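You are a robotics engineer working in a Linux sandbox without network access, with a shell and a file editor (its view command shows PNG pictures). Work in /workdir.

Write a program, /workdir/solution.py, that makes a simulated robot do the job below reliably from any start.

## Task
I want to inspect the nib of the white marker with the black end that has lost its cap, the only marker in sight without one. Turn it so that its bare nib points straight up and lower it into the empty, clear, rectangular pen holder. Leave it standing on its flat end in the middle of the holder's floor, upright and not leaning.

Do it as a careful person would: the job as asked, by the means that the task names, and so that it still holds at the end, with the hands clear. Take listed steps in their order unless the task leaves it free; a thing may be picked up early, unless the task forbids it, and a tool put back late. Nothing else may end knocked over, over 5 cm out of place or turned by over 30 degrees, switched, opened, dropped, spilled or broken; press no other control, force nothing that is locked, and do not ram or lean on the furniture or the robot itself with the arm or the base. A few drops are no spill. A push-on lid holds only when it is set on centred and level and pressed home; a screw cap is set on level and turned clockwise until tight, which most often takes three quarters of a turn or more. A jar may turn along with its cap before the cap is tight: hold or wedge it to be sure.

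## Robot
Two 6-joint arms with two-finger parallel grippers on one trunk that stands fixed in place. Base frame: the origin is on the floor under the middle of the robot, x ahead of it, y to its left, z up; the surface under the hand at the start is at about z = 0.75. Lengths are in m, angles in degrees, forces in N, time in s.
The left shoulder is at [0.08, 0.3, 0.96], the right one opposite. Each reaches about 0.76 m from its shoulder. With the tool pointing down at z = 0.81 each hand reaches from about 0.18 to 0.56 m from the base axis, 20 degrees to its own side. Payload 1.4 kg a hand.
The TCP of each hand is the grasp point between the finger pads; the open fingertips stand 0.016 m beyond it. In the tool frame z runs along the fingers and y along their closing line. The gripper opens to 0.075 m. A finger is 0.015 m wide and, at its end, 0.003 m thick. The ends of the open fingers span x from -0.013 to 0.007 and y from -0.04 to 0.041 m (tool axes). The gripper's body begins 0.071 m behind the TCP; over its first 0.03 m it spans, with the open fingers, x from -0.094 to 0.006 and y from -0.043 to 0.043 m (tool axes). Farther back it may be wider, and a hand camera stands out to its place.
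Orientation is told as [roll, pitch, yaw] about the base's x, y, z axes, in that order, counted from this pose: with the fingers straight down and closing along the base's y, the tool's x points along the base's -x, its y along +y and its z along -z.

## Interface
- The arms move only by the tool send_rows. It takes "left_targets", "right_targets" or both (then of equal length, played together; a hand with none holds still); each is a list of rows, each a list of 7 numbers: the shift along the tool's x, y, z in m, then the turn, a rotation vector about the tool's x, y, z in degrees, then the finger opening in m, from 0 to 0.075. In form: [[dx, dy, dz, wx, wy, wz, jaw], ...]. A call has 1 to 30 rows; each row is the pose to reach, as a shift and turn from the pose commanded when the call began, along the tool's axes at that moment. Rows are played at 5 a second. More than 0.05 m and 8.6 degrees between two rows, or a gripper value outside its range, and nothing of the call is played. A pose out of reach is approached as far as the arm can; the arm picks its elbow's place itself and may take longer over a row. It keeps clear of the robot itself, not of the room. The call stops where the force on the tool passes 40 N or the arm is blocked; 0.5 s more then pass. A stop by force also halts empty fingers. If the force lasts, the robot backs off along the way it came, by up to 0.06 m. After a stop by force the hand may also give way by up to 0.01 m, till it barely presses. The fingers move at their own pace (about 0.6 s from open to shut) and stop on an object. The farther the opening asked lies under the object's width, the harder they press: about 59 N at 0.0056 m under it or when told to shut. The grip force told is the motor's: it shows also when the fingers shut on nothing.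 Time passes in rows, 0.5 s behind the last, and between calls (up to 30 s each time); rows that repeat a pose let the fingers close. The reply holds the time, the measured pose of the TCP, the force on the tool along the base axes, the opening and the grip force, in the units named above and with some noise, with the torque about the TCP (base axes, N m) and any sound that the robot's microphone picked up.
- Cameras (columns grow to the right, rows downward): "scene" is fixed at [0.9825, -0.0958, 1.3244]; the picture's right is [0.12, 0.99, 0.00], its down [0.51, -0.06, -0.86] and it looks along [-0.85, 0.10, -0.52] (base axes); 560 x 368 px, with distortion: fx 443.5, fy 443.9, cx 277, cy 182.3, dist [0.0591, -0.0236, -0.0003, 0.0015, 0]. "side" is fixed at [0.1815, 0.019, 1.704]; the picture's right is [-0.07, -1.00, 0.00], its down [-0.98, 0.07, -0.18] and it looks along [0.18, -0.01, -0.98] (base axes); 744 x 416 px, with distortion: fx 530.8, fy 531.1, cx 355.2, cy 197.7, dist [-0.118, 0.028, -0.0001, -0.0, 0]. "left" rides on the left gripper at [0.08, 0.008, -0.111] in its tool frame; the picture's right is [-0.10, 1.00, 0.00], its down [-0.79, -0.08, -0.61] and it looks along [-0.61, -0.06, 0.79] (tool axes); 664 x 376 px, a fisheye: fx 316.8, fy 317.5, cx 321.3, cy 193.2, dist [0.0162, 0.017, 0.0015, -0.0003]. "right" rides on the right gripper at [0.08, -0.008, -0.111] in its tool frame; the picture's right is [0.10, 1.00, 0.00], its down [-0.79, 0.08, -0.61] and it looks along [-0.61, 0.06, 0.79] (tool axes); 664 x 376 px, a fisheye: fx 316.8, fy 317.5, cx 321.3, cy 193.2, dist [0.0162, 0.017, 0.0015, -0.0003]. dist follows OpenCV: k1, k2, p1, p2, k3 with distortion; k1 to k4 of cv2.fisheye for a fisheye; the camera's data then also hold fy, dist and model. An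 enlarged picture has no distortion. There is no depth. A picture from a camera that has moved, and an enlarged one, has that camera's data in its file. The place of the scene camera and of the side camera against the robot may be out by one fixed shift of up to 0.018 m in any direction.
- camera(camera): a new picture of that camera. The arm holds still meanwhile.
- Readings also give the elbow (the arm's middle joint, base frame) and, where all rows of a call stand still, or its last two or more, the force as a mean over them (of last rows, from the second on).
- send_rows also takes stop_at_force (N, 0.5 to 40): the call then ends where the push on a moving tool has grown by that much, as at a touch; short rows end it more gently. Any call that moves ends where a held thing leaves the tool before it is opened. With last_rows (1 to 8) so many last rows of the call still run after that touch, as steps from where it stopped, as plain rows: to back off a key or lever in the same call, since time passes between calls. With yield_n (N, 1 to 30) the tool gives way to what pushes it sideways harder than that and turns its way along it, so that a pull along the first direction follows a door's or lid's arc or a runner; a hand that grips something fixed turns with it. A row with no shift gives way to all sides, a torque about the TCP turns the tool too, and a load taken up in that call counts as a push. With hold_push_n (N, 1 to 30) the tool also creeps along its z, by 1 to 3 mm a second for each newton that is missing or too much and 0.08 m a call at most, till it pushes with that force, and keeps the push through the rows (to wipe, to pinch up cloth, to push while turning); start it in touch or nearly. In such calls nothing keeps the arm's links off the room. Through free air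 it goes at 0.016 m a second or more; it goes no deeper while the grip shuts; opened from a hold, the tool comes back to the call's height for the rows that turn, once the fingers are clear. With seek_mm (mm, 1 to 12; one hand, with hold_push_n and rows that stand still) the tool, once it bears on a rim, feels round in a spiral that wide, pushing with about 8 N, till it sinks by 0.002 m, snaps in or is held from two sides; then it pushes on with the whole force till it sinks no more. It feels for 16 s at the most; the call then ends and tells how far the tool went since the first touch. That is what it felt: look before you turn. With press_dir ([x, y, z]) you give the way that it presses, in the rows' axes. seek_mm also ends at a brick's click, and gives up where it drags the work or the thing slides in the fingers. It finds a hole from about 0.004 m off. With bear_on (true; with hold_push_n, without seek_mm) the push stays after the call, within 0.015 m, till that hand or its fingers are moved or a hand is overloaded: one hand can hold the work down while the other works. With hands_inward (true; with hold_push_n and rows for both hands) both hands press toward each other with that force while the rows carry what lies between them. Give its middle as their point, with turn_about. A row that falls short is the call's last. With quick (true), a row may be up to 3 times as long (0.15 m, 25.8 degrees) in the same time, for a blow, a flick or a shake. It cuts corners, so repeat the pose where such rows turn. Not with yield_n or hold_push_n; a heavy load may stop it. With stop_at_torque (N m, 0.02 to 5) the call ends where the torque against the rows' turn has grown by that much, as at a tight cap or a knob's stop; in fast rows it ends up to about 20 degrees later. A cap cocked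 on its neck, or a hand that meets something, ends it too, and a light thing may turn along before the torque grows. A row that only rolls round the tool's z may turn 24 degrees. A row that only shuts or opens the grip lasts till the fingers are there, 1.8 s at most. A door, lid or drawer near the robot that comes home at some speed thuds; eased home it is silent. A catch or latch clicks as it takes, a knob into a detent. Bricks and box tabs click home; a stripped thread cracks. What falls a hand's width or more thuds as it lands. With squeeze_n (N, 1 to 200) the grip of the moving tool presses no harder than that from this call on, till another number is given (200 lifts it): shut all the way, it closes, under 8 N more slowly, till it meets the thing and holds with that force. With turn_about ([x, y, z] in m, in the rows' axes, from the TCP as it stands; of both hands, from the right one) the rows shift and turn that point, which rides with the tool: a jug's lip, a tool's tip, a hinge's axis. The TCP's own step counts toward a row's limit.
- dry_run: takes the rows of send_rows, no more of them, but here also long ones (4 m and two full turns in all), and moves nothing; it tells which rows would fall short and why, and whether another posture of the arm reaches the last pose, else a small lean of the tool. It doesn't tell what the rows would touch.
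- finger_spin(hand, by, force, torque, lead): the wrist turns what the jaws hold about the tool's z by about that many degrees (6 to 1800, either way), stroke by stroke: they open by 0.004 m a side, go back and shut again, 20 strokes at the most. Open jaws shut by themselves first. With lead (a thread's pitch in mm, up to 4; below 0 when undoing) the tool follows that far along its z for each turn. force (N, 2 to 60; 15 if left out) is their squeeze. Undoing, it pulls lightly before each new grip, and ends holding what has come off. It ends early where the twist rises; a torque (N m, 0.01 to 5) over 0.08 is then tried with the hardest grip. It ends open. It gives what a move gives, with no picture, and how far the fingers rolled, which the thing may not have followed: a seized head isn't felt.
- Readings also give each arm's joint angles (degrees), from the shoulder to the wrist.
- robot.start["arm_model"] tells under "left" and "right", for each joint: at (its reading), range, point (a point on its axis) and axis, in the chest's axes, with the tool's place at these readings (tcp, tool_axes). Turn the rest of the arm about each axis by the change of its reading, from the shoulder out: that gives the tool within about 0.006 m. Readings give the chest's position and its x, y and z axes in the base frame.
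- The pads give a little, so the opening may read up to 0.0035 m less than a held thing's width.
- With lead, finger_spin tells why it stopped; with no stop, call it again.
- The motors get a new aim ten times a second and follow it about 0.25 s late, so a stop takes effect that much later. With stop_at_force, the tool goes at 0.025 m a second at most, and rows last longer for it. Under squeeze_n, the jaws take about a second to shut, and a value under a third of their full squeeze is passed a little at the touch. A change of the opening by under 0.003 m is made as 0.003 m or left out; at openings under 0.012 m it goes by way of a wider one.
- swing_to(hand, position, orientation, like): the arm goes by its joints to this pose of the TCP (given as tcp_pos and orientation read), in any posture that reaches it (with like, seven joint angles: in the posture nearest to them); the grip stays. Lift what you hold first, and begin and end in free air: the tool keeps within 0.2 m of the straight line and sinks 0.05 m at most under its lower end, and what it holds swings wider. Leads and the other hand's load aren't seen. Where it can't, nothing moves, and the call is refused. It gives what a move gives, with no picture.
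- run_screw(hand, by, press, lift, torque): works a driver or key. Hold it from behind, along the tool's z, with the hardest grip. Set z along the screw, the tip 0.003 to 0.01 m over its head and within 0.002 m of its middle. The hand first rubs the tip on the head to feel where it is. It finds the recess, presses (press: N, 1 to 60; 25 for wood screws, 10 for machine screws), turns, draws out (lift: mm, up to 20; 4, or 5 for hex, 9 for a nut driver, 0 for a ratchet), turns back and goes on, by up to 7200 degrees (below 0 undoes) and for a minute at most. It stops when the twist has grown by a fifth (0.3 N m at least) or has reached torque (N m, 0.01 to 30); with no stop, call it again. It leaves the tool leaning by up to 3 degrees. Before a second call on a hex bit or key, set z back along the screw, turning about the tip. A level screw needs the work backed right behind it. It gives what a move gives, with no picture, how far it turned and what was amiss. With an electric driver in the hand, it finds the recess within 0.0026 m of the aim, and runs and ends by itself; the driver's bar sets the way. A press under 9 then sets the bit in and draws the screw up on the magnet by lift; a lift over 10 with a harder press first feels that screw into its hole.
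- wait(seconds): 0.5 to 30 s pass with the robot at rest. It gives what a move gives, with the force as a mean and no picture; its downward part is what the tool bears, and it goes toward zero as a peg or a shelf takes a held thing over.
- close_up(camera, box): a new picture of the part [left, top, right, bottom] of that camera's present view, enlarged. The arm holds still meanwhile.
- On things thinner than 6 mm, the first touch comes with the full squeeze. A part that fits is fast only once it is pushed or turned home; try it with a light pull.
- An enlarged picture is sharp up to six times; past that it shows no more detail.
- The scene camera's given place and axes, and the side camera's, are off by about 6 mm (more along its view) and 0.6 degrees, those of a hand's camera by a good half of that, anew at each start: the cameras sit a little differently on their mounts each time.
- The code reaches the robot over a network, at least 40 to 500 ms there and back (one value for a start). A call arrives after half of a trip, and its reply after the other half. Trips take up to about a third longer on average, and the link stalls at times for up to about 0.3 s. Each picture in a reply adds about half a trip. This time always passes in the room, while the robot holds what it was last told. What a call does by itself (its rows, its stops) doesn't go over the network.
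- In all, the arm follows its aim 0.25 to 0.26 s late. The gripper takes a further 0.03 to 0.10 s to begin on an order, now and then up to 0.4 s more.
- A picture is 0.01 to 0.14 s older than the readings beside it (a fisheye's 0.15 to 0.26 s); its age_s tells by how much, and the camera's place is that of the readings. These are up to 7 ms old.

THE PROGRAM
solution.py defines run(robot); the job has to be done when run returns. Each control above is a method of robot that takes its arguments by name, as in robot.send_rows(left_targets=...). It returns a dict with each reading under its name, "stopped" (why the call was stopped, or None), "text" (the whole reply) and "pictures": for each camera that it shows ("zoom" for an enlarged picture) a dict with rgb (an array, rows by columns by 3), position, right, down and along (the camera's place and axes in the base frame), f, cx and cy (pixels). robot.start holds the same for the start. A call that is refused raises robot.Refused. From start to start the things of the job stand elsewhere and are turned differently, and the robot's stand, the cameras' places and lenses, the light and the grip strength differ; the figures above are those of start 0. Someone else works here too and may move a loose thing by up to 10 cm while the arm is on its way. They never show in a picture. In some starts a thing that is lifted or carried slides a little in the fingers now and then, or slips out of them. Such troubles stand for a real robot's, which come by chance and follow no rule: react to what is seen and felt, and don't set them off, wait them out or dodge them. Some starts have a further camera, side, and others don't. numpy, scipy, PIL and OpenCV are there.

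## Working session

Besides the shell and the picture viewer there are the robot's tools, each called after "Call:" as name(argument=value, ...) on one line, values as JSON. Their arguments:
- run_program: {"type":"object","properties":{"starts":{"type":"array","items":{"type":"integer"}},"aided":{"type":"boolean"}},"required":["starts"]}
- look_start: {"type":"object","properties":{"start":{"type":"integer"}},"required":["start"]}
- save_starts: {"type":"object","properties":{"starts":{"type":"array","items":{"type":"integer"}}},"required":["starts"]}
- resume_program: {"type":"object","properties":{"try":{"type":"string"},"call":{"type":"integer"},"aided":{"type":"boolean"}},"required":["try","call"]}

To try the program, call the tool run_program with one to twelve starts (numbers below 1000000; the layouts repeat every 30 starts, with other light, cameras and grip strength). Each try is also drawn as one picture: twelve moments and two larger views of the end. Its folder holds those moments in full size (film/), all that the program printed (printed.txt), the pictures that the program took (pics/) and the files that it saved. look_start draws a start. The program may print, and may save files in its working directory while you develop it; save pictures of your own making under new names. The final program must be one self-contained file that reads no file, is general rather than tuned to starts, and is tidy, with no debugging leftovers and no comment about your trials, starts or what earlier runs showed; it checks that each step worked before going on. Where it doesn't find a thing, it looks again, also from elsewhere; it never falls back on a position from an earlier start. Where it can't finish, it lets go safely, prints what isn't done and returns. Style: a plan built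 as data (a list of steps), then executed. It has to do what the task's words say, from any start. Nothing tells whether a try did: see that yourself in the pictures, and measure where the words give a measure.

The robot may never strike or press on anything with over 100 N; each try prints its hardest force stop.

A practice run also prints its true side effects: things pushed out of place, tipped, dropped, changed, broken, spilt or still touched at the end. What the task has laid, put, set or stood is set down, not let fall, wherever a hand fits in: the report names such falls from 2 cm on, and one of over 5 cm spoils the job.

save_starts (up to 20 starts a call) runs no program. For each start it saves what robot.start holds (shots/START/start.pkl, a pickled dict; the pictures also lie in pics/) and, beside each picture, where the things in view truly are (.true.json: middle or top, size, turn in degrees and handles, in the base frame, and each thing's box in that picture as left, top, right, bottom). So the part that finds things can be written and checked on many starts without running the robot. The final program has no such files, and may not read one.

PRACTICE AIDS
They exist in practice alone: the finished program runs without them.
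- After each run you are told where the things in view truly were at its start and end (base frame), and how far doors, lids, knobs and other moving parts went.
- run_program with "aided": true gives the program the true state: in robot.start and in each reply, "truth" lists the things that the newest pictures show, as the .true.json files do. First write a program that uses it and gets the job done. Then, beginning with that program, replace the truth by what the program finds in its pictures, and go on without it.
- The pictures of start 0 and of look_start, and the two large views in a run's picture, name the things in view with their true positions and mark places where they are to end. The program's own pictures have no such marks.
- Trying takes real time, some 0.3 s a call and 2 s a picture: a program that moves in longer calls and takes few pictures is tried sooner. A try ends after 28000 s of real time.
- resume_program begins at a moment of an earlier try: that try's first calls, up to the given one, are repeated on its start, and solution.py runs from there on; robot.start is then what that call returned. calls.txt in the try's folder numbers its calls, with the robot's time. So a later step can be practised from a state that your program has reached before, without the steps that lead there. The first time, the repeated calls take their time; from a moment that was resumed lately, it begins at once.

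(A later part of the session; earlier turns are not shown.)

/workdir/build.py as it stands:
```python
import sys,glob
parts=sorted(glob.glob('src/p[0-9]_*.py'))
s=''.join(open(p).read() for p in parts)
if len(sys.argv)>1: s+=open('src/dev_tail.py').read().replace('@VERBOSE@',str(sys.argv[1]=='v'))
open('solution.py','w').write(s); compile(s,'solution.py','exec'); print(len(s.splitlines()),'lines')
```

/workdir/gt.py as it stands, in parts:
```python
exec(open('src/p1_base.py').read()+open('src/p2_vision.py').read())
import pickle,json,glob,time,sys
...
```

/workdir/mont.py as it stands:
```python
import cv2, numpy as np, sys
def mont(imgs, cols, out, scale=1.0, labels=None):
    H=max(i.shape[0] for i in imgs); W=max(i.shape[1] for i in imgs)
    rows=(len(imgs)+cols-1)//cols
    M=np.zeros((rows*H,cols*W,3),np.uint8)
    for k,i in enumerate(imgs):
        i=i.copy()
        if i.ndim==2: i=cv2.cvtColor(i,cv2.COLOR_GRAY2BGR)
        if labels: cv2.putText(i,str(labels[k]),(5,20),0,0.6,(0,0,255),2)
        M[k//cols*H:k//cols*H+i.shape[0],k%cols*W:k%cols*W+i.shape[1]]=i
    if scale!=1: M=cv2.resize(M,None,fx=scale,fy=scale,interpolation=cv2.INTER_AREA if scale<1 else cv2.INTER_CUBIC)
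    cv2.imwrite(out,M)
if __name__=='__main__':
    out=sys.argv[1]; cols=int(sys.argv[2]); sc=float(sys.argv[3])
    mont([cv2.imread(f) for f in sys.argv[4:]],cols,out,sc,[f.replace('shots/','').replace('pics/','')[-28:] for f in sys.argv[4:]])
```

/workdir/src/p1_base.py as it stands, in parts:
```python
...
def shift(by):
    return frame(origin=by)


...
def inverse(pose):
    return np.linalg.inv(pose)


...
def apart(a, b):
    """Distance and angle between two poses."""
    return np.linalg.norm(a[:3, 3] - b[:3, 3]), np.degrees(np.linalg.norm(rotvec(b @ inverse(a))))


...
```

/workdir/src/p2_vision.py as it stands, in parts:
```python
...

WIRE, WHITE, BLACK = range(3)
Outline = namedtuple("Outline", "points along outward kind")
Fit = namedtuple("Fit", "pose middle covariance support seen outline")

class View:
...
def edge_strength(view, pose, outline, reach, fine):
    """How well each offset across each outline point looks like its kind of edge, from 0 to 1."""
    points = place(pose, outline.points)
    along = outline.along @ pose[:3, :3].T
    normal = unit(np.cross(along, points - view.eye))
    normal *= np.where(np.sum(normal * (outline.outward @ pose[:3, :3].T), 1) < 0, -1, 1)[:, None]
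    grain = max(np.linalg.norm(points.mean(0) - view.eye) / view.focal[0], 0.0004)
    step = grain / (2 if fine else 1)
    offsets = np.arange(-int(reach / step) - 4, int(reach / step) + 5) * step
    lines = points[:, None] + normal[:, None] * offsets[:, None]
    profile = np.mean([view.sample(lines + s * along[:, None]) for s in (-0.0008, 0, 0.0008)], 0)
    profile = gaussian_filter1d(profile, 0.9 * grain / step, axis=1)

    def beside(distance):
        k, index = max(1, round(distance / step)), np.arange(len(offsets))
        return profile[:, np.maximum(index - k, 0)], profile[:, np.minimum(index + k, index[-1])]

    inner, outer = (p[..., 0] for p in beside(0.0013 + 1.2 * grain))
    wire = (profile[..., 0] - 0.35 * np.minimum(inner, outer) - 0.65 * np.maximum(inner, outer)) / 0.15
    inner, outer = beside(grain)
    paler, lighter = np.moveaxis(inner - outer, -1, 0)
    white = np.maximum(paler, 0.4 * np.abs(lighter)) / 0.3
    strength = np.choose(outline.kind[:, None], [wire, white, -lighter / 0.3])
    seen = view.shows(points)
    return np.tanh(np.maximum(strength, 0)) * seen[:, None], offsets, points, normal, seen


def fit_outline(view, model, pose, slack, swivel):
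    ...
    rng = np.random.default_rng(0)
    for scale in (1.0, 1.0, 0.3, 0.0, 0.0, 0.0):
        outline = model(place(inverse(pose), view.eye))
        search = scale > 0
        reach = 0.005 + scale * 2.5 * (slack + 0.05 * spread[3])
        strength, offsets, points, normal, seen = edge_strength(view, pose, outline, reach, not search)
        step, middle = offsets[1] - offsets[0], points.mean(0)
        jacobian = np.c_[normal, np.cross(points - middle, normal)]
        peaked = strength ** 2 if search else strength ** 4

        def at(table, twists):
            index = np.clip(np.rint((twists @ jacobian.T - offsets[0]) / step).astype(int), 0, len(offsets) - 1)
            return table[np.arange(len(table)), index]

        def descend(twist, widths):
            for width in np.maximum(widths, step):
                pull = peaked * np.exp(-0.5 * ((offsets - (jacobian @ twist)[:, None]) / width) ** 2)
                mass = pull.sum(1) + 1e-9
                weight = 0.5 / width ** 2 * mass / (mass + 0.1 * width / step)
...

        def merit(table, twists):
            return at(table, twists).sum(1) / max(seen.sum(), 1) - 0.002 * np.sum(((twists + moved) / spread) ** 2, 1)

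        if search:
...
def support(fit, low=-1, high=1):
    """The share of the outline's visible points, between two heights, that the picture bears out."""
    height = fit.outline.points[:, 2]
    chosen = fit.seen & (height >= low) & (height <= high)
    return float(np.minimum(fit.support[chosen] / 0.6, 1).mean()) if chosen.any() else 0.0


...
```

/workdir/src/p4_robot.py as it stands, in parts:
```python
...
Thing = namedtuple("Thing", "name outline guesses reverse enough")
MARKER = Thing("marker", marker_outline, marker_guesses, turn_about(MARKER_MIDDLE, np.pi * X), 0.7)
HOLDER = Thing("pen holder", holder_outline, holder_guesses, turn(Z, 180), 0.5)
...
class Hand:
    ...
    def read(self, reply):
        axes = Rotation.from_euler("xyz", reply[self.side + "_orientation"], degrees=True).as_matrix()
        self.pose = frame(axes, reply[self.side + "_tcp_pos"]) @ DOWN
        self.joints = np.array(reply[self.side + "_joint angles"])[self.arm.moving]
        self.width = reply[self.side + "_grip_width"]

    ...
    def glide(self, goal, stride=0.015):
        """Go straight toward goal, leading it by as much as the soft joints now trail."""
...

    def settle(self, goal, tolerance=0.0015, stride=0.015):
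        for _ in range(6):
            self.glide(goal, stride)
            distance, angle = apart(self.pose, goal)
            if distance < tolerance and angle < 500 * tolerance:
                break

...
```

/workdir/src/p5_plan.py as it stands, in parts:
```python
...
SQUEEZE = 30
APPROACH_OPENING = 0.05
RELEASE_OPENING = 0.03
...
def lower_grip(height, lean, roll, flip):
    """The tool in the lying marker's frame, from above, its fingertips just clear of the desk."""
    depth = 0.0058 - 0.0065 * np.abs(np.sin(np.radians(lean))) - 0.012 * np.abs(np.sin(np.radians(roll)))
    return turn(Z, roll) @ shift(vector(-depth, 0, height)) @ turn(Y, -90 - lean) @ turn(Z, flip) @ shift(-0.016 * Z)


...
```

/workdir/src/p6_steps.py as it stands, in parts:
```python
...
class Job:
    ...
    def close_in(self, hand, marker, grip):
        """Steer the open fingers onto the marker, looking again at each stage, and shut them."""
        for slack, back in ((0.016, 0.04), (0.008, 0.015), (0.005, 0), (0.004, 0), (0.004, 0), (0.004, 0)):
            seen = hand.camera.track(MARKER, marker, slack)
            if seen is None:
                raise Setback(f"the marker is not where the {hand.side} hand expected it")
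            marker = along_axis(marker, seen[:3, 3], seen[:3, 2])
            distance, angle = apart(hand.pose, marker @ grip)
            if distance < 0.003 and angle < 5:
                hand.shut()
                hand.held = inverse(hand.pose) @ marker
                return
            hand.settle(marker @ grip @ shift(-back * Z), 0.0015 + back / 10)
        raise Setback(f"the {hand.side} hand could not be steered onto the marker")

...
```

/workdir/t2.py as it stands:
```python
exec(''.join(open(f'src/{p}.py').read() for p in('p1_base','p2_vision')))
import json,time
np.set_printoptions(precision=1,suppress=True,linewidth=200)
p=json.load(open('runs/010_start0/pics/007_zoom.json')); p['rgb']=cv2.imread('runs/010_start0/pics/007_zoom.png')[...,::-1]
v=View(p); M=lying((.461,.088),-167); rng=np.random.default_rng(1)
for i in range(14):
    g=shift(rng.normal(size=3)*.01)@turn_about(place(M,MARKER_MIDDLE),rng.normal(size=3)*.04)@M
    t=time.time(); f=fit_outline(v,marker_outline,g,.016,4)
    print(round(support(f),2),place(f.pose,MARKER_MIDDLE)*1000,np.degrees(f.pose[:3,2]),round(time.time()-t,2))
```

```bash
cd /workdir/runs/011_start0 && grep -v "joints allow" dev.txt | cut -c1-170; python3 ../../mont.py ../../view/a.png 4 0.6 o*left.jpg o*right.jpg
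```

```text
[0 c0] == find_holder
      fit c2 side H sup 0.89 seen 1.00 moved [-2.   0.7  5.1] [-0.2  0.1 -0.6]
      fit c2 side H sup 0.90 seen 1.00 moved [-2.   0.7  5.3] [-0.3  0.1 -0.6]
[0 c2] == find_marker
      fit c4 side M sup 0.85 seen 1.00 moved [-0.8 -0.1 -0.5] [ 0.2 -1.1 -0.2] nib 1.00 foot 0.89
      fit c4 side M sup 0.59 seen 1.00 moved [5.2 1.1 0.6] [ 0.  -0.1 -0.1] nib 0.16 foot 0.42
[0 c4] == pick_up
    c5 left rows 10 pos [433.3  88.1 852.5] w 50.0 F [-5.4  3.  -0.9]
      fit c6 left M sup 0.82 seen 1.00 moved [ 14.6 -21.5  -0.1] [ 0.9 -4.5 -0.8] nib 0.99 foot 0.85
    c7 left rows 6 pos [482.9  70.9 810.8] w 50.0 F [-8.   2.6  0. ]
[10 c7]   settle left calls 1 miss [ 0.9 -2.   0.5] 0.8 lead [-1.7  1.7 -4. ]
      fit c8 left M sup 0.87 seen 0.93 moved [-0.3  2.1 -4.3] [-0.1  0.6  0.1] nib 1.00 foot 0.86
    c9 left rows 4 pos [483.2  73.9 784.9] w 50.0 F [-0.7  0.6  1.3]
    c10 left rows 2 pos [482.6  75.9 778.5] w 50.0 F [-3.7  1.4  0.4]
[12 c10]   settle left calls 2 miss [-1.2  0.5 -2.3] 0.4 lead [ 0.   2.6 -5.7]
      fit c11 left M sup 0.83 seen 0.95 moved [-2.2  2.2 -0.3] [ 0.2 -0.9  0.3] nib 0.94 foot 0.91
    c12 left rows 2 pos [484.3  75.9 767.6] w 50.0 F [-1.8  0.4  3.8]
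    c13 left rows 2 pos [483.7  75.6 767.3] w 50.0 F [ 3.7 -1.8  3.5]
    c14 left rows 2 pos [483.   76.5 767.1] w 50.0 F [-2.6  1.3  2.9]
    c15 left rows 2 pos [482.6  76.5 767. ] w 50.0 F [-5.   1.9  2.5]
    c16 left rows 2 pos [482.8  76.6 766.9] w 50.0 F [-6.   2.3  2.6]
    c17 left rows 2 pos [483.1  76.7 766.9] w 50.0 F [-3.2  0.9  3.9]
[19 c17]   settle left calls 6 miss [ 0.8 -1.1  1. ] 0.2 lead [ -5.3  11.4 -12.4]
      fit c18 left M sup 0.83 seen 0.95 moved [-1.   1.3 -0.6] [-0.1  0.4 -0. ] nib 0.87 foot 0.94
    c19 left rows 2 pos [483.3  76.6 767. ] w 50.0 F [ 2.6 -2.5  3.3]
    c20 left rows 2 pos [483.5  76.7 766.9] w 50.0 F [ 5.9 -3.7  3.2]
    c21 left rows 2 pos [483.4  76.7 766.9] w 50.0 F [ 6.  -4.5  3.4]
    c22 left rows 2 pos [483.1  76.9 767. ] w 50.0 F [ 5.3 -3.6  4.1]
    c23 left rows 2 pos [482.7  77.  766.9] w 50.0 F [ 0.1 -0.7  4.3]
    c24 left rows 2 pos [482.4  77.6 767.3] w 50.0 F [-4.9  0.9  2.8]
[25 c24]   settle left calls 6 miss [ 1.  -1.5  2.2] 0.3 lead [ -8.2  12.6 -11.2]
      fit c25 left M sup 0.83 seen 0.95 moved [-0.7  0.5  0.1] [-0.   0.1 -0. ] nib 0.87 foot 0.94
    c26 left rows 2 pos [482.7  77.4 767.2] w 50.0 F [ 0.1 -1.5  3.7]
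    c27 left rows 2 pos [483.   77.6 767. ] w 50.0 F [ 5.  -3.3  2.7]
    c28 left rows 2 pos [482.8  77.7 767.2] w 50.0 F [ 6.6 -4.9  3.1]
    c29 left rows 2 pos [482.7  77.6 767.2] w 50.0 F [ 5.7 -3.7  1.6]
    c30 left rows 2 pos [481.8  78.7 767.4] w 50.0 F [ 1.5 -1.7  1.4]
    c31 left rows 2 pos [482.   78.5 767.2] w 50.0 F [ 2.1 -2.   2.5]
[31 c31]   settle left calls 6 miss [ 1.2 -1.2  2. ] 0.4 lead [ -9.5  11.  -11.5]
      fit c32 left M sup 0.82 seen 0.95 moved [-0.8 -0.6  0.2] [ 0.1 -0.7 -0. ] nib 0.89 foot 0.93
    c33 left rows 6 pos [480.5  81.2 766.5] w 15.9 F [ 5.3 -2.5  2.8]
    c34 left rows 7 pos [469.1  87.3 798.2] w 15.9 F [-0.9  0.  -1.8]
[37 c34] == turn_upright
      fit c35 left M sup 0.71 seen 0.96 moved [-0.8  2.   0.2] [ 0.1 -0.2 -0.1] nib 0.99 foot 0.70
[37 c35] held left foot [-40.7  -0.1  10.1] axis [100.    0.1   1.8] w 15.9
    c36 right rows 8 pos [ 430.1 -300.7 1046. ] w 75.0 F [-0.3 -0.4 -1.5]
    c37 left rows 20 pos [494.4 123.2 866.1] w 15.9 F [-0.5 -0.5  1.3]
[47 c37] == hand_over
      fit c38 left M sup 0.73 seen 0.96 moved [ 1.2 -0.1  0.9] [ 0.9 -0.1  0. ] nib 1.00 foot 0.73
[47 c38] held left foot [-40.   -1.5   8.8] axis [99.9  0.2  3.4] w 15.9
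    c39 right rows 16 pos [444.1  65.3 977.2] w 50.0 F [-4.2 -3.8 -2.6]
      fit c40 right M sup 0.45 seen 1.00 moved [8.8 7.4 5.7] [-2.   2.4  1.7] nib 0.45 foot 0.65
[51 c40] end TRUE mid [-231.2 -126.2  129. ] tilt 35 hyaw -145.0 (c40)
```

View /workdir/view/a.png

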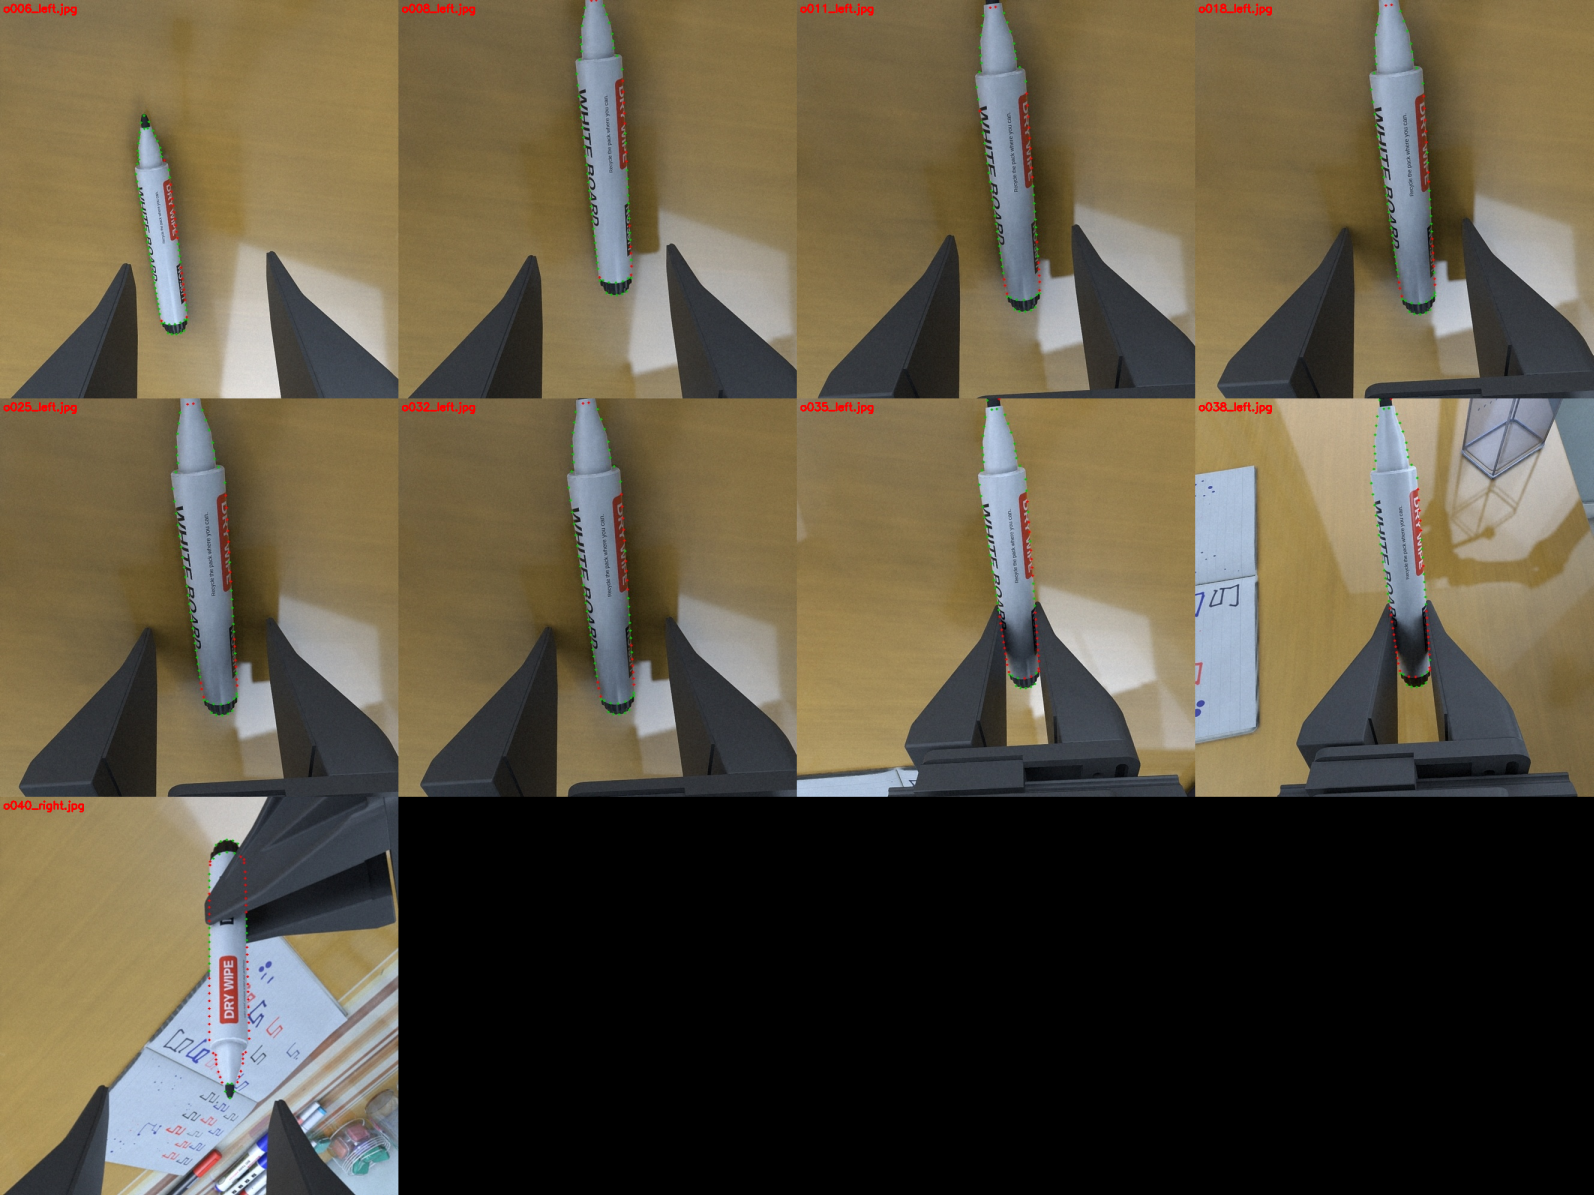

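```bash
cd /workdir && python3 - <<'E'
s=open('src/p2_vision.py').read()
s=s.replace('''    white = np.maximum(paler, 0.4 * np.abs(lighter)) / 0.3
''','''    white = np.maximum(paler / 0.3, 0.8 * np.tanh(np.abs(lighter) / 0.15))
''')
s=s.replace('''WIRE, WHITE, BLACK = range(3)
''','''WIRE, WHITE, BLACK = range(3)
WEIGHT = np.array([1.0, 1.0, 2.5])
''')
s=s.replace('''        def merit(table, twists):
            return at(table, twists).sum(1) / max(seen.sum(), 1) - 0.002 * np.sum(((twists + moved) / spread) ** 2, 1)
''','''        def merit(table, twists):
            return at(table, twists) @ share - 0.002 * np.sum(((twists + moved) / spread) ** 2, 1)
''')
s=s.replace('''        peaked = strength ** 2 if search else strength ** 4
''','''        peaked = strength ** 2 if search else strength ** 4
        share = WEIGHT[outline.kind] / max(WEIGHT[outline.kind] @ seen, 1)
''')
s=s.replace('''    return float(np.minimum(fit.support[chosen] / 0.6, 1).mean()) if chosen.any() else 0.0
''','''    weights = WEIGHT[fit.outline.kind] * chosen
    return np.minimum(fit.support / 0.6, 1) @ weights / max(weights.sum(), 1)
''')
open('src/p2_vision.py','w').write(s)
s=open('src/p4_robot.py').read()
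s=s.replace("np.pi * X), 0.7)","np.pi * X), 0.55)")
s=s.replace('''        for _ in range(6):
            self.glide(goal, stride)
''','''        for _ in range(tries):
            self.glide(goal, stride)
''').replace("def settle(self, goal, tolerance=0.0015, stride=0.015):","def settle(self, goal, tolerance, stride=0.015, tries=5):")
open('src/p4_robot.py','w').write(s)
s=open('src/p6_steps.py').read()
s=s.replace('''            distance, angle = apart(hand.pose, marker @ grip)
            if distance < 0.003 and angle < 5:
''','''            miss = inverse(hand.pose) @ marker @ grip
            if np.all(np.abs(miss[:3, 3]) < (0.003, 0.004, 0.0025)) and apart(miss, np.eye(4))[1] < 5:
''').replace("hand.settle(marker @ grip @ shift(-back * Z), 0.0015 + back / 10)","hand.settle(marker @ grip @ shift(-back * Z), 0.002 + back / 10, tries=3)")
open('src/p6_steps.py','w').write(s)
s=open('src/p5_plan.py').read()
s=s.replace("depth = 0.0058 - 0.0065 *","depth = 0.005 - 0.0065 *").replace("APPROACH_OPENING = 0.05","APPROACH_OPENING = 0.045")
open('src/p5_plan.py','w').write(s)
E
python3 t2.py; python3 build.py v
```

```text
0.89 [471.4  71.3 757.4] [-56.2 -10.6  -4. ] 0.11
0.9 [471.7  71.3 756.7] [-56.1 -10.7  -4.6] 0.1
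0.9 [471.7  71.3 756.5] [-56.1 -10.7  -4.7] 0.1
0.64 [471.3  69.7 747. ] [-56.4  -9.2   4.6] 0.1
0.28 [448.5  62.3 733.2] [-55.8 -13.2  -0.5] 0.1
0.89 [471.8  71.3 756.3] [-56.1 -10.7  -4.9] 0.11
0.9 [471.9  71.2 756. ] [-56.  -10.8  -5.2] 0.1
0.9 [471.7  71.3 756.6] [-56.1 -10.7  -4.6] 0.11
0.89 [471.4  71.3 757.2] [-56.1 -10.6  -4.1] 0.12
0.9 [471.9  71.2 756. ] [-56.  -10.8  -5.2] 0.11
0.89 [471.7  71.3 756.7] [-56.1 -10.7  -4.6] 0.11
0.89 [471.6  71.3 756.9] [-56.1 -10.7  -4.4] 0.12
0.9 [471.7  71.3 756.6] [-56.1 -10.7  -4.7] 0.11
0.9 [472.   71.2 755.9] [-56.  -10.8  -5.3] 0.12
1058 lines
```

Call:
run_program(starts=[0], aided=true)

```text
start 0: the program ran to its end; ended at 101 s after 94 calls; force stops 0; side effects: dry marker is still touched; picture: runs/012_start0/film.png
truly, at the start (base frame, m): black dry-wipe marker middle [0.457, 0.087, 0.758], turned -167.0 degrees; pen holder middle [0.388, -0.131, 0.801], turned -145.0 degrees; scale tare key middle [0.673, 0.335, 0.766], slid to -0.0 (shut 0.0, open 0.002); charging pad middle [0.65, -0.485, 0.754], turned -90.0 degrees; scale power key middle [0.688, 0.446, 0.766], slid to -0.0 (shut 0.0, open 0.002); desk scale middle [0.756, 0.38, 0.759], turned -98.0 degrees; exercise book's left page middle [0.739, 0.099, 0.754], its own corners [[0.627, 0.154, 0.753], [0.644, 0.017, 0.752], [0.852, 0.044, 0.752], [0.835, 0.18, 0.756]], 100% lying open; exercise book cover middle [0.74, 0.097, 0.752], turned to 0.0 degrees (shut 180.0, open 0.0); charging pad lead middle [0.751, -0.528, 0.752]
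truly, at the end (base frame, m): black dry-wipe marker middle [0.398, -0.133, 0.829], turned 120.0 degrees; pen holder middle [0.388, -0.131, 0.801], turned -145.0 degrees; exercise book's right page middle [0.757, -0.04, 0.754], its own corners [[0.644, 0.016, 0.752], [0.661, -0.121, 0.754], [0.87, -0.095, 0.753], [0.852, 0.042, 0.752]], 100% lying open; exercise book middle [0.757, -0.041, 0.752], turned -83.0 degrees; exercise book cover middle [0.74, 0.097, 0.752], turned to 0.0 degrees (shut 180.0, open 0.0); exercise book's left page middle [0.739, 0.099, 0.754], its own corners [[0.627, 0.154, 0.753], [0.644, 0.017, 0.752], [0.852, 0.044, 0.752], [0.835, 0.18, 0.756]], 100% lying open; charging pad middle [0.65, -0.485, 0.754], turned -90.0 degrees
truly, parts that move: scale tare key slides from 0 (shut) to 2 (open) mm: -0 at the start, -0 to -0 on the way, -0 at the end; scale power key slides from 0 (shut) to 2 (open) mm: -0 at the start, -0 to -0 on the way, -0 at the end; exercise book cover turns from 180 (shut) to 0 (open) degrees: 0 at the start, 0 to 0 on the way, 0 at the end; right desk drawer slides from 0 (shut) to 320 (open) mm: 0 at the start, 0 to 0 on the way, 0 at the end
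4.3 112.4] axis [-0.1  0.5] (pred [0.1 0.2]) TRUE mid [ -4.3   4.3 105. ] tilt 4 hyaw -145.0 (c58)
[80 c63]   settle right calls 5 miss [-0.4 -0.8 -2.1] 0.3 lead [-0.2 -0.3  3. ]
[80 c64]     left None
[80 c65]     right foot [-0.7 -1.7  2. ] mid [-6.9 -0.6 65.7] axis [-5.6  1. ]
[80 c66]     side None
[80 c67]     scene None
[80 c67] sight foot [-0.7 -1.7  2. ] (pred [ 1.1  0.4 11.9]) mid [-6.9 -0.6 65.7] axis [-5.6  1. ] (pred [-0.2  0. ]) TRUE mid [-2.  -1.1 69. ] tilt 4 hyaw -145.0 (c67)
[87 c72]   settle right calls 5 miss [ 1.3 -0.   1.3] 0.5 lead [-0.6 -0.3 -1.9]
[87 c73]     left foot [ 1.6 12.2 30.2] mid [ 9.4  9.5 93.7] axis [ 7.  -2.4]
[87 c74]     right foot [-2.5  0.7 14.7] mid [-1.2  0.4 78.7] axis [ 1.1 -0.3]
[87 c75]     side None
[87 c76]     scene foot [ 1.8 -0.5 17.6] mid [ 1.5  1.6 81.5] axis [-0.3  1.9]
[87 c76] sight foot [ 0.7  1.9 25. ] (pred [-1.7  1.1 15.4]) mid [ 8.   0.2 88.6] axis [ 6.6 -1.5] (pred [ 0.4 -0.2]) TRUE mid [ 3.6 -0.1 82. ] tilt 3 hyaw -145.0 (c76)
[91 c78]   settle right calls 2 miss [-0.   0.5 -0.1] 0.2 lead [ 1.5 -0.8 -0.6]
[91 c79]     left None
[91 c80]     right foot [-2.6 -1.9  4.5] mid [-9.6 -0.3 68.1] axis [-6.3  1.4]
[91 c81]     side None
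[91 c82]     scene foot [-2.6 -0.9  9.7] mid [-4.9 -0.6 73.6] axis [-2.   0.2]
[91 c82] sight foot [-0.6 -2.1  7.3] (pred [ 0.  -0.4 13.9]) mid [-4.4 -0.9 71.2] axis [-3.4  1.1] (pred [-0.2  0. ]) TRUE mid [-5.6 -1.  71. ] tilt 4 hyaw -145.0 (c82)
[95 c84]   settle right calls 2 miss [-0.2 -0.8  0.3] 0.3 lead [ 1.2 -1.2  2.1]
[95 c85]     left None
[95 c86]     right foot [-1.7  1.4 10.6] mid [-4.   1.6 74.5] axis [-2.   0.2]
[95 c87]     side foot [-0.7 -0.5 12.7] mid [ -3.3 -14.5  75.1] axis [ -2.3 -12.5]
[95 c88]     scene foot [ 2.1  0.3 13.4] mid [ 0.2  1.4 77.3] axis [-1.6  1. ]
[95 c88] sight foot [ 0.5  0.4 13.7] (pred [ 0.7  0.6 14.3]) mid [ 6.8 -6.6 77. ] axis [ 5.7 -6.3] (pred [-0. -0.]) TRUE mid [ 0.6  0.8 78. ] tilt 1 hyaw -145.0 (c88)
[100 c90]   settle right calls 2 miss [0.3 0.2 0.2] 0.1 lead [ 1.4 -1.6 -1.6]
[100 c91]     left None
[100 c92]     right foot [-2.5  0.2 13.1] mid [-10.7   7.5  76.1] axis [-7.3  6.5]
[100 c93]     side None
[100 c94]     scene None
[100 c94] sight foot [-2.5  0.2 13.1] (pred [-0.1 -0.  14.2]) mid [-10.7   7.5  76.1] axis [-7.3  6.5] (pred [-0.1  0. ]) TRUE mid [-7.   7.4 79. ] tilt 9 hyaw -145.0 (c94)
lower the marker could not be lined up with the pen holder
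[100 c94] end TRUE mid [-7.   7.4 79. ] tilt 9 hyaw -145.0 (c94)
```

```bash
cd /workdir/runs/012_start0 && sed -n '/== hand_over/,$p' dev.txt | grep -v "joints allow\|rows" | cut -c1-190 | head -75; ls o*; python3 ../../mont.py ../../view/a.png 4 0.55 $(ls o*.jpg | awk -F'[o_]' '$2>=26 && $2<=60' | head -20)
```

```text
[28 c18] == hand_over
      fit c19 left M sup 0.76 seen 0.95 moved [ 0.5 -1.6 -0.8] [ 2.8 -0.8  1.2] nib 0.71 foot 0.62
[28 c19] held left foot [-38.5  -1.2   8.7] axis [99.6  0.6  8.5] w 15.9
      fit c21 right M sup 0.64 seen 1.00 moved [10.1  5.8 10.4] [-1.9  3.3  2.5] nib 0.77 foot 0.76
[35 c22]   settle right calls 1 miss [-3.3  0.6  0.6] 1.1 lead [-0.  -1.  -5.8]
      fit c23 right M sup 0.70 seen 1.00 moved [ 2.8 -1.1 -0.3] [-0.2  0.2  0.1] nib 0.79 foot 0.66
[37 c24]   settle right calls 1 miss [-0.  -0.5 -1. ] 0.4 lead [-0.  -0.6 -4.7]
      fit c25 right M sup 0.75 seen 1.00 moved [ 0.9  0.6 -0.1] [0.  0.5 0.6] nib 0.99 foot 0.69
[39 c26]   settle right calls 1 miss [ 0.1 -0.5  0.6] 0.2 lead [-0.1 -0.1 -5.4]
      fit c27 right M sup 0.77 seen 1.00 moved [-1.7  0.2 -0.2] [-0.1 -0.4 -0.5] nib 1.00 foot 0.70
[49 c31] == watch_holder
      fit c32 right M sup 0.80 seen 1.00 moved [-0.1 -0.   0.2] [-0.1 -0.1 -0.2] nib 0.99 foot 0.80
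[49 c32] held right foot [55.5  0.9 82.3] axis [-57.1  -0.5 -82.1] w 16.2
      fit c35 left H sup 0.54 seen 1.00 moved [ 7.6 -8.8 28. ] [10.1  5.3 -2.8]
      fit c36 side H sup 0.60 seen 1.00 moved [-0.3  0.2 17.8] [0.  0.3 0.1]
      fit c37 scene H sup 0.83 seen 1.00 moved [ 8.7  8.5 24.8] [0.2 0.2 0.5]
      fit c38 left H sup 0.51 seen 1.00 moved [-4.5 -2.4  0. ] [ 0.3 -0.5  1.5]
      fit c38 left M sup 0.91 seen 1.00 moved [-21.   -1.    0.7] [-3.5 -5.6 -0.5] nib 0.00 foot 1.00
[59 c38]     left foot [ 16.6  -7.2 126.5] mid [ 19.7 -14.  190. ] axis [ 2.8 -6. ]
      fit c39 right H sup 0.84 seen 0.53 moved [ 20.5 -13.3   5.4] [-1.4 -1.6  2.1]
      fit c39 right M sup 0.80 seen 1.00 moved [ 1.  -0.4  0.1] [-0.9  0.5 -0. ] nib 0.94 foot 0.71
[59 c39]     right foot [  8.7 -19.2 122.5] mid [  7.1 -17.4 186.5] axis [-1.4  1.6]
      fit c40 side H sup 0.62 seen 1.00 moved [-0.2  0.2  0.8] [ 0.  -0.  -0.1]
      fit c40 side M sup 0.45 seen 0.77 moved [40.7 18.1 14.8] [ 4.8 -7.8  0.3] nib 0.00 foot 0.49
[59 c40]     side None
      fit c41 scene H sup 0.80 seen 1.00 moved [-0.1 -0.1  0.1] [-0. -0. -0.]
      fit c41 scene M sup 0.89 seen 1.00 moved [-13.6   8.4   3. ] [ 1.1  2.4 -0. ] nib 0.00 foot 0.89
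[59 c41]     scene foot [  7.1 -16.  130. ] mid [  5.6 -13.4 193.9] axis [-1.4  2.3]
[59 c41] sight foot [ 12.5 -19.4 125.7] (pred [  0.   0. 127.]) mid [ 16.7 -19.3 189.5] axis [3.7 0. ] (pred [0. 0.]) TRUE mid [ 13.2 -17.8 191. ] tilt 2 hyaw -145.0 (c41)
[59 c41] == lower
[64 c43]   settle right calls 2 miss [0.5 0.2 0.1] 0.3 lead [ 1.7 -2.   1.7]
      fit c44 left H sup 0.55 seen 1.00 moved [ 4.1  1.8 -0.1] [-0.   0.1  0.2]
      fit c44 left M sup 0.96 seen 1.00 moved [-4.9 -2.5  6.3] [-6.3 -2.8  0. ] nib 0.00 foot 1.00
[64 c44]     left foot [  5.    2.  133.5] mid [  4.   -5.5 197.1] axis [-0.9 -6.7]
      fit c45 right H sup 0.84 seen 0.38 moved [ 2.3 -3.7  4.1] [ 0.2 -4.   2.2]
      fit c45 right M sup 0.80 seen 1.00 moved [ 0.6 -0.2  0.6] [-0.9  0.3  0. ] nib 0.90 foot 0.71
[64 c45]     right None
      fit c46 side H sup 0.84 seen 1.00 moved [-0.1  0.  -0.1] [ 0.  -0.1 -0.1]
      fit c46 side M sup 0.52 seen 1.00 moved [ 1.7  1.4 -0.6] [-0.5  1.9  0. ] nib 0.00 foot 0.57
[64 c46]     side None
      fit c47 scene H sup 0.80 seen 1.00 moved [-0.2 -0.  -0.3] [ 0. -0. -0.]
      fit c47 scene M sup 0.90 seen 1.00 moved [-0.5  1.3 -1.3] [-0.6  3.2  0. ] nib 0.00 foot 0.90
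[64 c47]     scene foot [  0.3  -2.  125.9] mid [ -2.7  -0.5 189.8] axis [-2.7  1.4]
[64 c47] sight foot [  1.8  -2.3 129.7] (pred [ -1.    0.  127.1]) mid [  2.1  -3.  193.7] axis [ 0.3 -0.7] (pred [0.3 0. ]) TRUE mid [ -5.2   1.2 193. ] tilt 4 hyaw -145.0 (c47)
[69 c49]   settle right calls 2 miss [ 0.4 -0.7 -1.4] 0.3 lead [-0.9  0.  -3.4]
      fit c50 left H sup 0.54 seen 1.00 moved [0.5 0.4 0.1] [-0.3  0.4 -1.7]
      fit c50 left M sup 0.83 seen 1.00 moved [ 2.5 -5.2  6.6] [-0.8 -0.4  0. ] nib 0.00 foot 0.88
[69 c50]     left foot [ 1.   5.5 91.3] mid [  0.6   4.7 155.3] axis [-0.3 -0.8]
      fit c51 right H sup 0.83 seen 0.57 moved [-4.6 -1.9  5.8] [-0.1 -4.8  2. ]
      fit c51 right M sup 0.83 seen 1.00 moved [0.7 0.5 0.9] [-0.9  0.3  0. ] nib 0.96 foot 0.76
[69 c51]     right foot [-5.9  3.5 78.6] mid [-11.4   6.3 142.3] axis [-4.9  2.5]
      fit c52 side H sup 0.77 seen 1.00 moved [-0.2  0.1  0.5] [ 0.1 -0.1 -0.2]
      fit c52 side M sup 0.46 seen 1.00 moved [4.9 0.9 0.2] [-0.   0.8  0.1] nib 0.00 foot 0.47
[69 c52]     side None
      fit c53 scene H sup 0.79 seen 1.00 moved [1.  0.2 0.8] [-0.   0.1  0. ]
      fit c53 scene M sup 0.87 seen 1.00 moved [ 2.  -0.2 -4.6] [-0.   3.3 -0. ] nib 0.00 foot 0.89
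[69 c53]     scene foot [ 0.4  1.  79.2] mid [ -2.9   3.1 143.1] axis [-2.9  1.9]
[69 c53] sight foot [-1.2  3.4 86.8] (pred [ 0.5  0.7 83.7]) mid [ -1.7   4.8 150.8] axis [-0.5  1.3] (pred [-0.2  0.1]) TRUE mid [ -6.8   6.  147. ] tilt 5 hyaw -145.0 (c53)
[72 c54]   settle right calls 1 miss [ 0.1 -1.1  0.7] 0.3 lead [-1.   1.1 -4.2]
      fit c55 left H sup 0.52 seen 1.00 moved [ 0.  -0.1 -0.1] [-0. -0.  0.]
      fit c55 left M sup 0.63 seen 1.00 moved [ 4.2 -8.9  5.8] [-1.6 -1.  -0. ] nib 0.00 foot 0.60
[72 c55]     left foot [ 1.4 10.1 53.4] mid [  1.5   8.3 117.4] axis [ 0.  -1.6]
      fit c56 right H sup 0.79 seen 0.80 moved [-4.3 -1.4  7.9] [ 0.7 -4.2  2.4]
      fit c56 right M sup 0.74 seen 1.00 moved [3.  0.9 0.5] [-0.4 -0.3  0. ] nib 1.00 foot 0.37
[72 c56]     right foot [-5.7  2.9 38.2] mid [-10.    4.8 102. ] axis [-3.8  1.7]
      fit c57 side H sup 0.67 seen 1.00 moved [-0.4  0.3  1.8] [ 0.1 -0.   0. ]
      fit c57 side M sup 0.43 seen 1.00 moved [1.9 0.1 0.3] [0.3 1.6 0. ] nib 0.00 foot 0.55
[72 c57]     side None
      fit c58 scene H sup 0.76 seen 1.00 moved [0.5 0.1 0.4] [-0.   0.1  0. ]
      fit c58 scene M sup 0.64 seen 1.00 moved [ 2.5 -0.4 -4.7] [-0.7  1.7  0. ] nib 0.00 foot 0.50
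[72 c58]     scene foot [-0.4  2.2 41.1] mid [ -2.3   2.9 105. ] axis [-1.7  0.6]
[72 c58] sight foot [-0.8  3.7 48.4] (pred [ 0.4  0.6 45.7]) mid [ -0.9   4.3 112.4] axis [-0.1  0.5] (pred [0.1 0.2]) TRUE mid [ -4.3   4.3 105. ] tilt 4 hyaw -145.0 (c58)
[80 c63]   settle right calls 5 miss [-0.4 -0.8 -2.1] 0.3 lead [-0.2 -0.3  3. ]
      fit c64 left H sup 0.54 seen 1.00 moved [ 0.2  0.1 -0. ] [-0.1  0.1 -0.2]
      fit c64 left M sup 0.37 seen 1.00 moved [ 2.1 -0.9 -4.9] [ 2.5 -2.3 -0.6] nib 0.00 foot 0.33
o002_side.jpg
o004_side.jpg
o006_left.jpg
o008_left.jpg
o011_left.jpg
o013_left.jpg
o016_left.jpg
o019_left.jpg
o021_right.jpg
o023_right.jpg
o025_right.jpg
o027_right.jpg
o032_right.jpg
o035_left.jpg
o036_side.jpg
o037_scene.jpg
o038_left.jpg
o039_right.jpg
o040_side.jpg
o041_scene.jpg
o044_left.jpg
o045_right.jpg
o046_side.jpg
o047_scene.jpg
o050_left.jpg
o051_right.jpg
o052_side.jpg
o053_scene.jpg
o055_left.jpg
o056_right.jpg
o057_side.jpg
o058_scene.jpg
o064_left.jpg
o065_right.jpg
o066_side.jpg
o067_scene.jpg
o073_left.jpg
o074_right.jpg
o075_side.jpg
o076_scene.jpg
o079_left.jpg
o080_right.jpg
o081_side.jpg
o082_scene.jpg
o085_left.jpg
o086_right.jpg
o087_side.jpg
o088_scene.jpg
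o091_left.jpg
o092_right.jpg
o093_side.jpg
o094_scene.jpg
```

View /workdir/view/a.png

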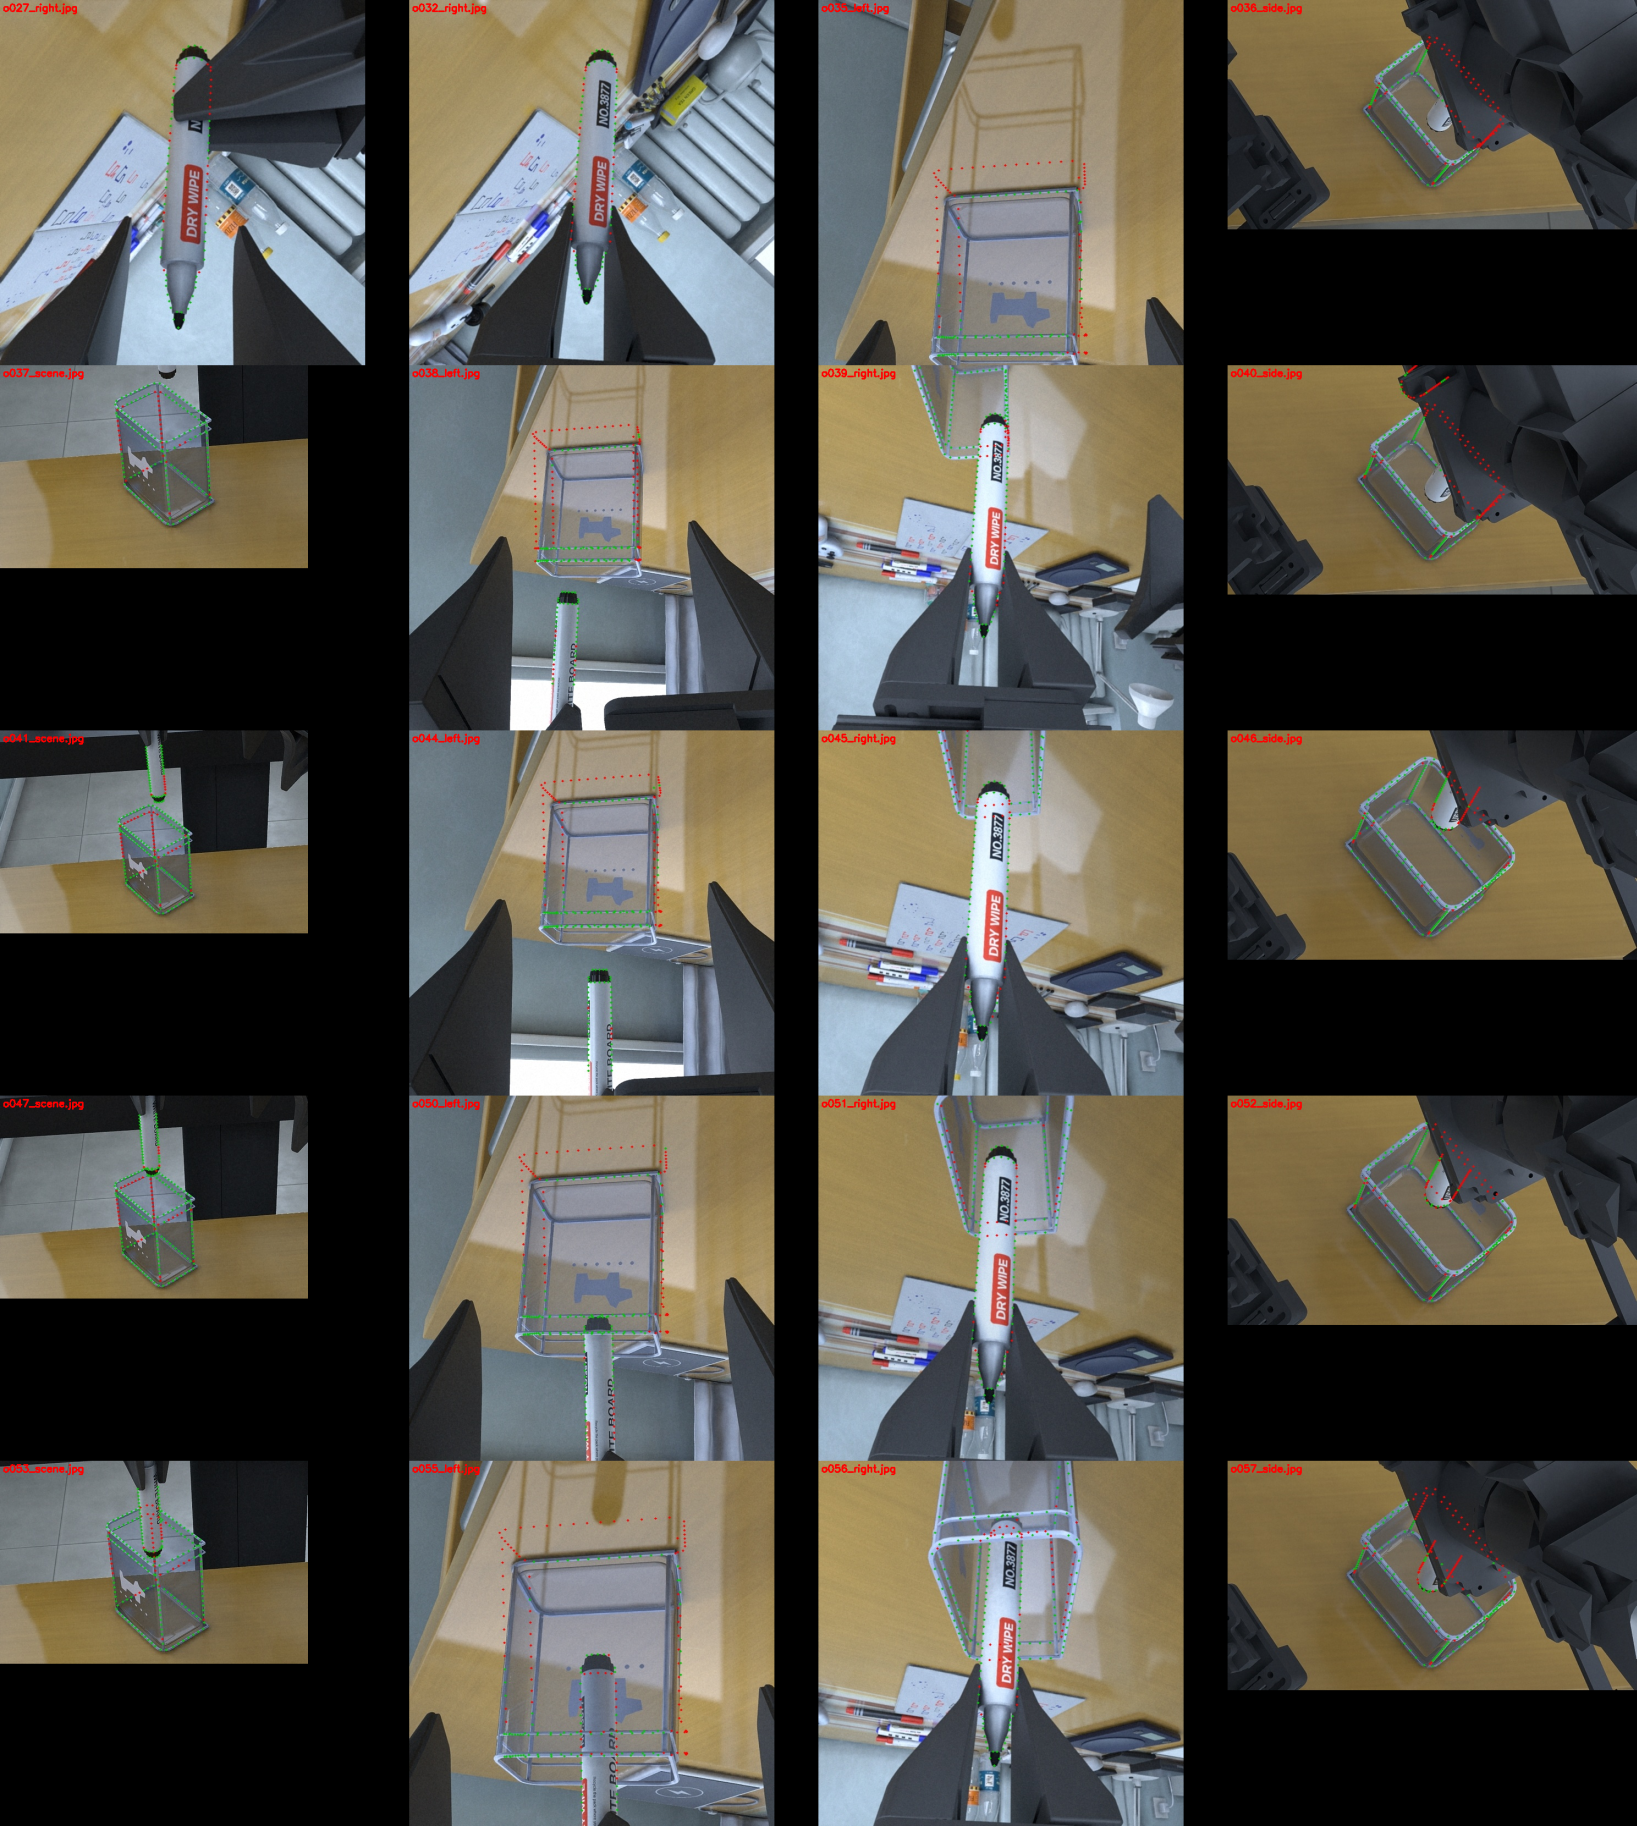

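```bash
cd /workdir/runs/012_start0 && python3 ../../mont.py ../../view/a.png 3 0.9 o085_left.jpg o086_right.jpg o088_scene.jpg; ls pics | tail -5; grep -c . calls.txt
```

```text
108_zoom.png
109_zoom.json
109_zoom.png
110_zoom.json
110_zoom.png
94
```

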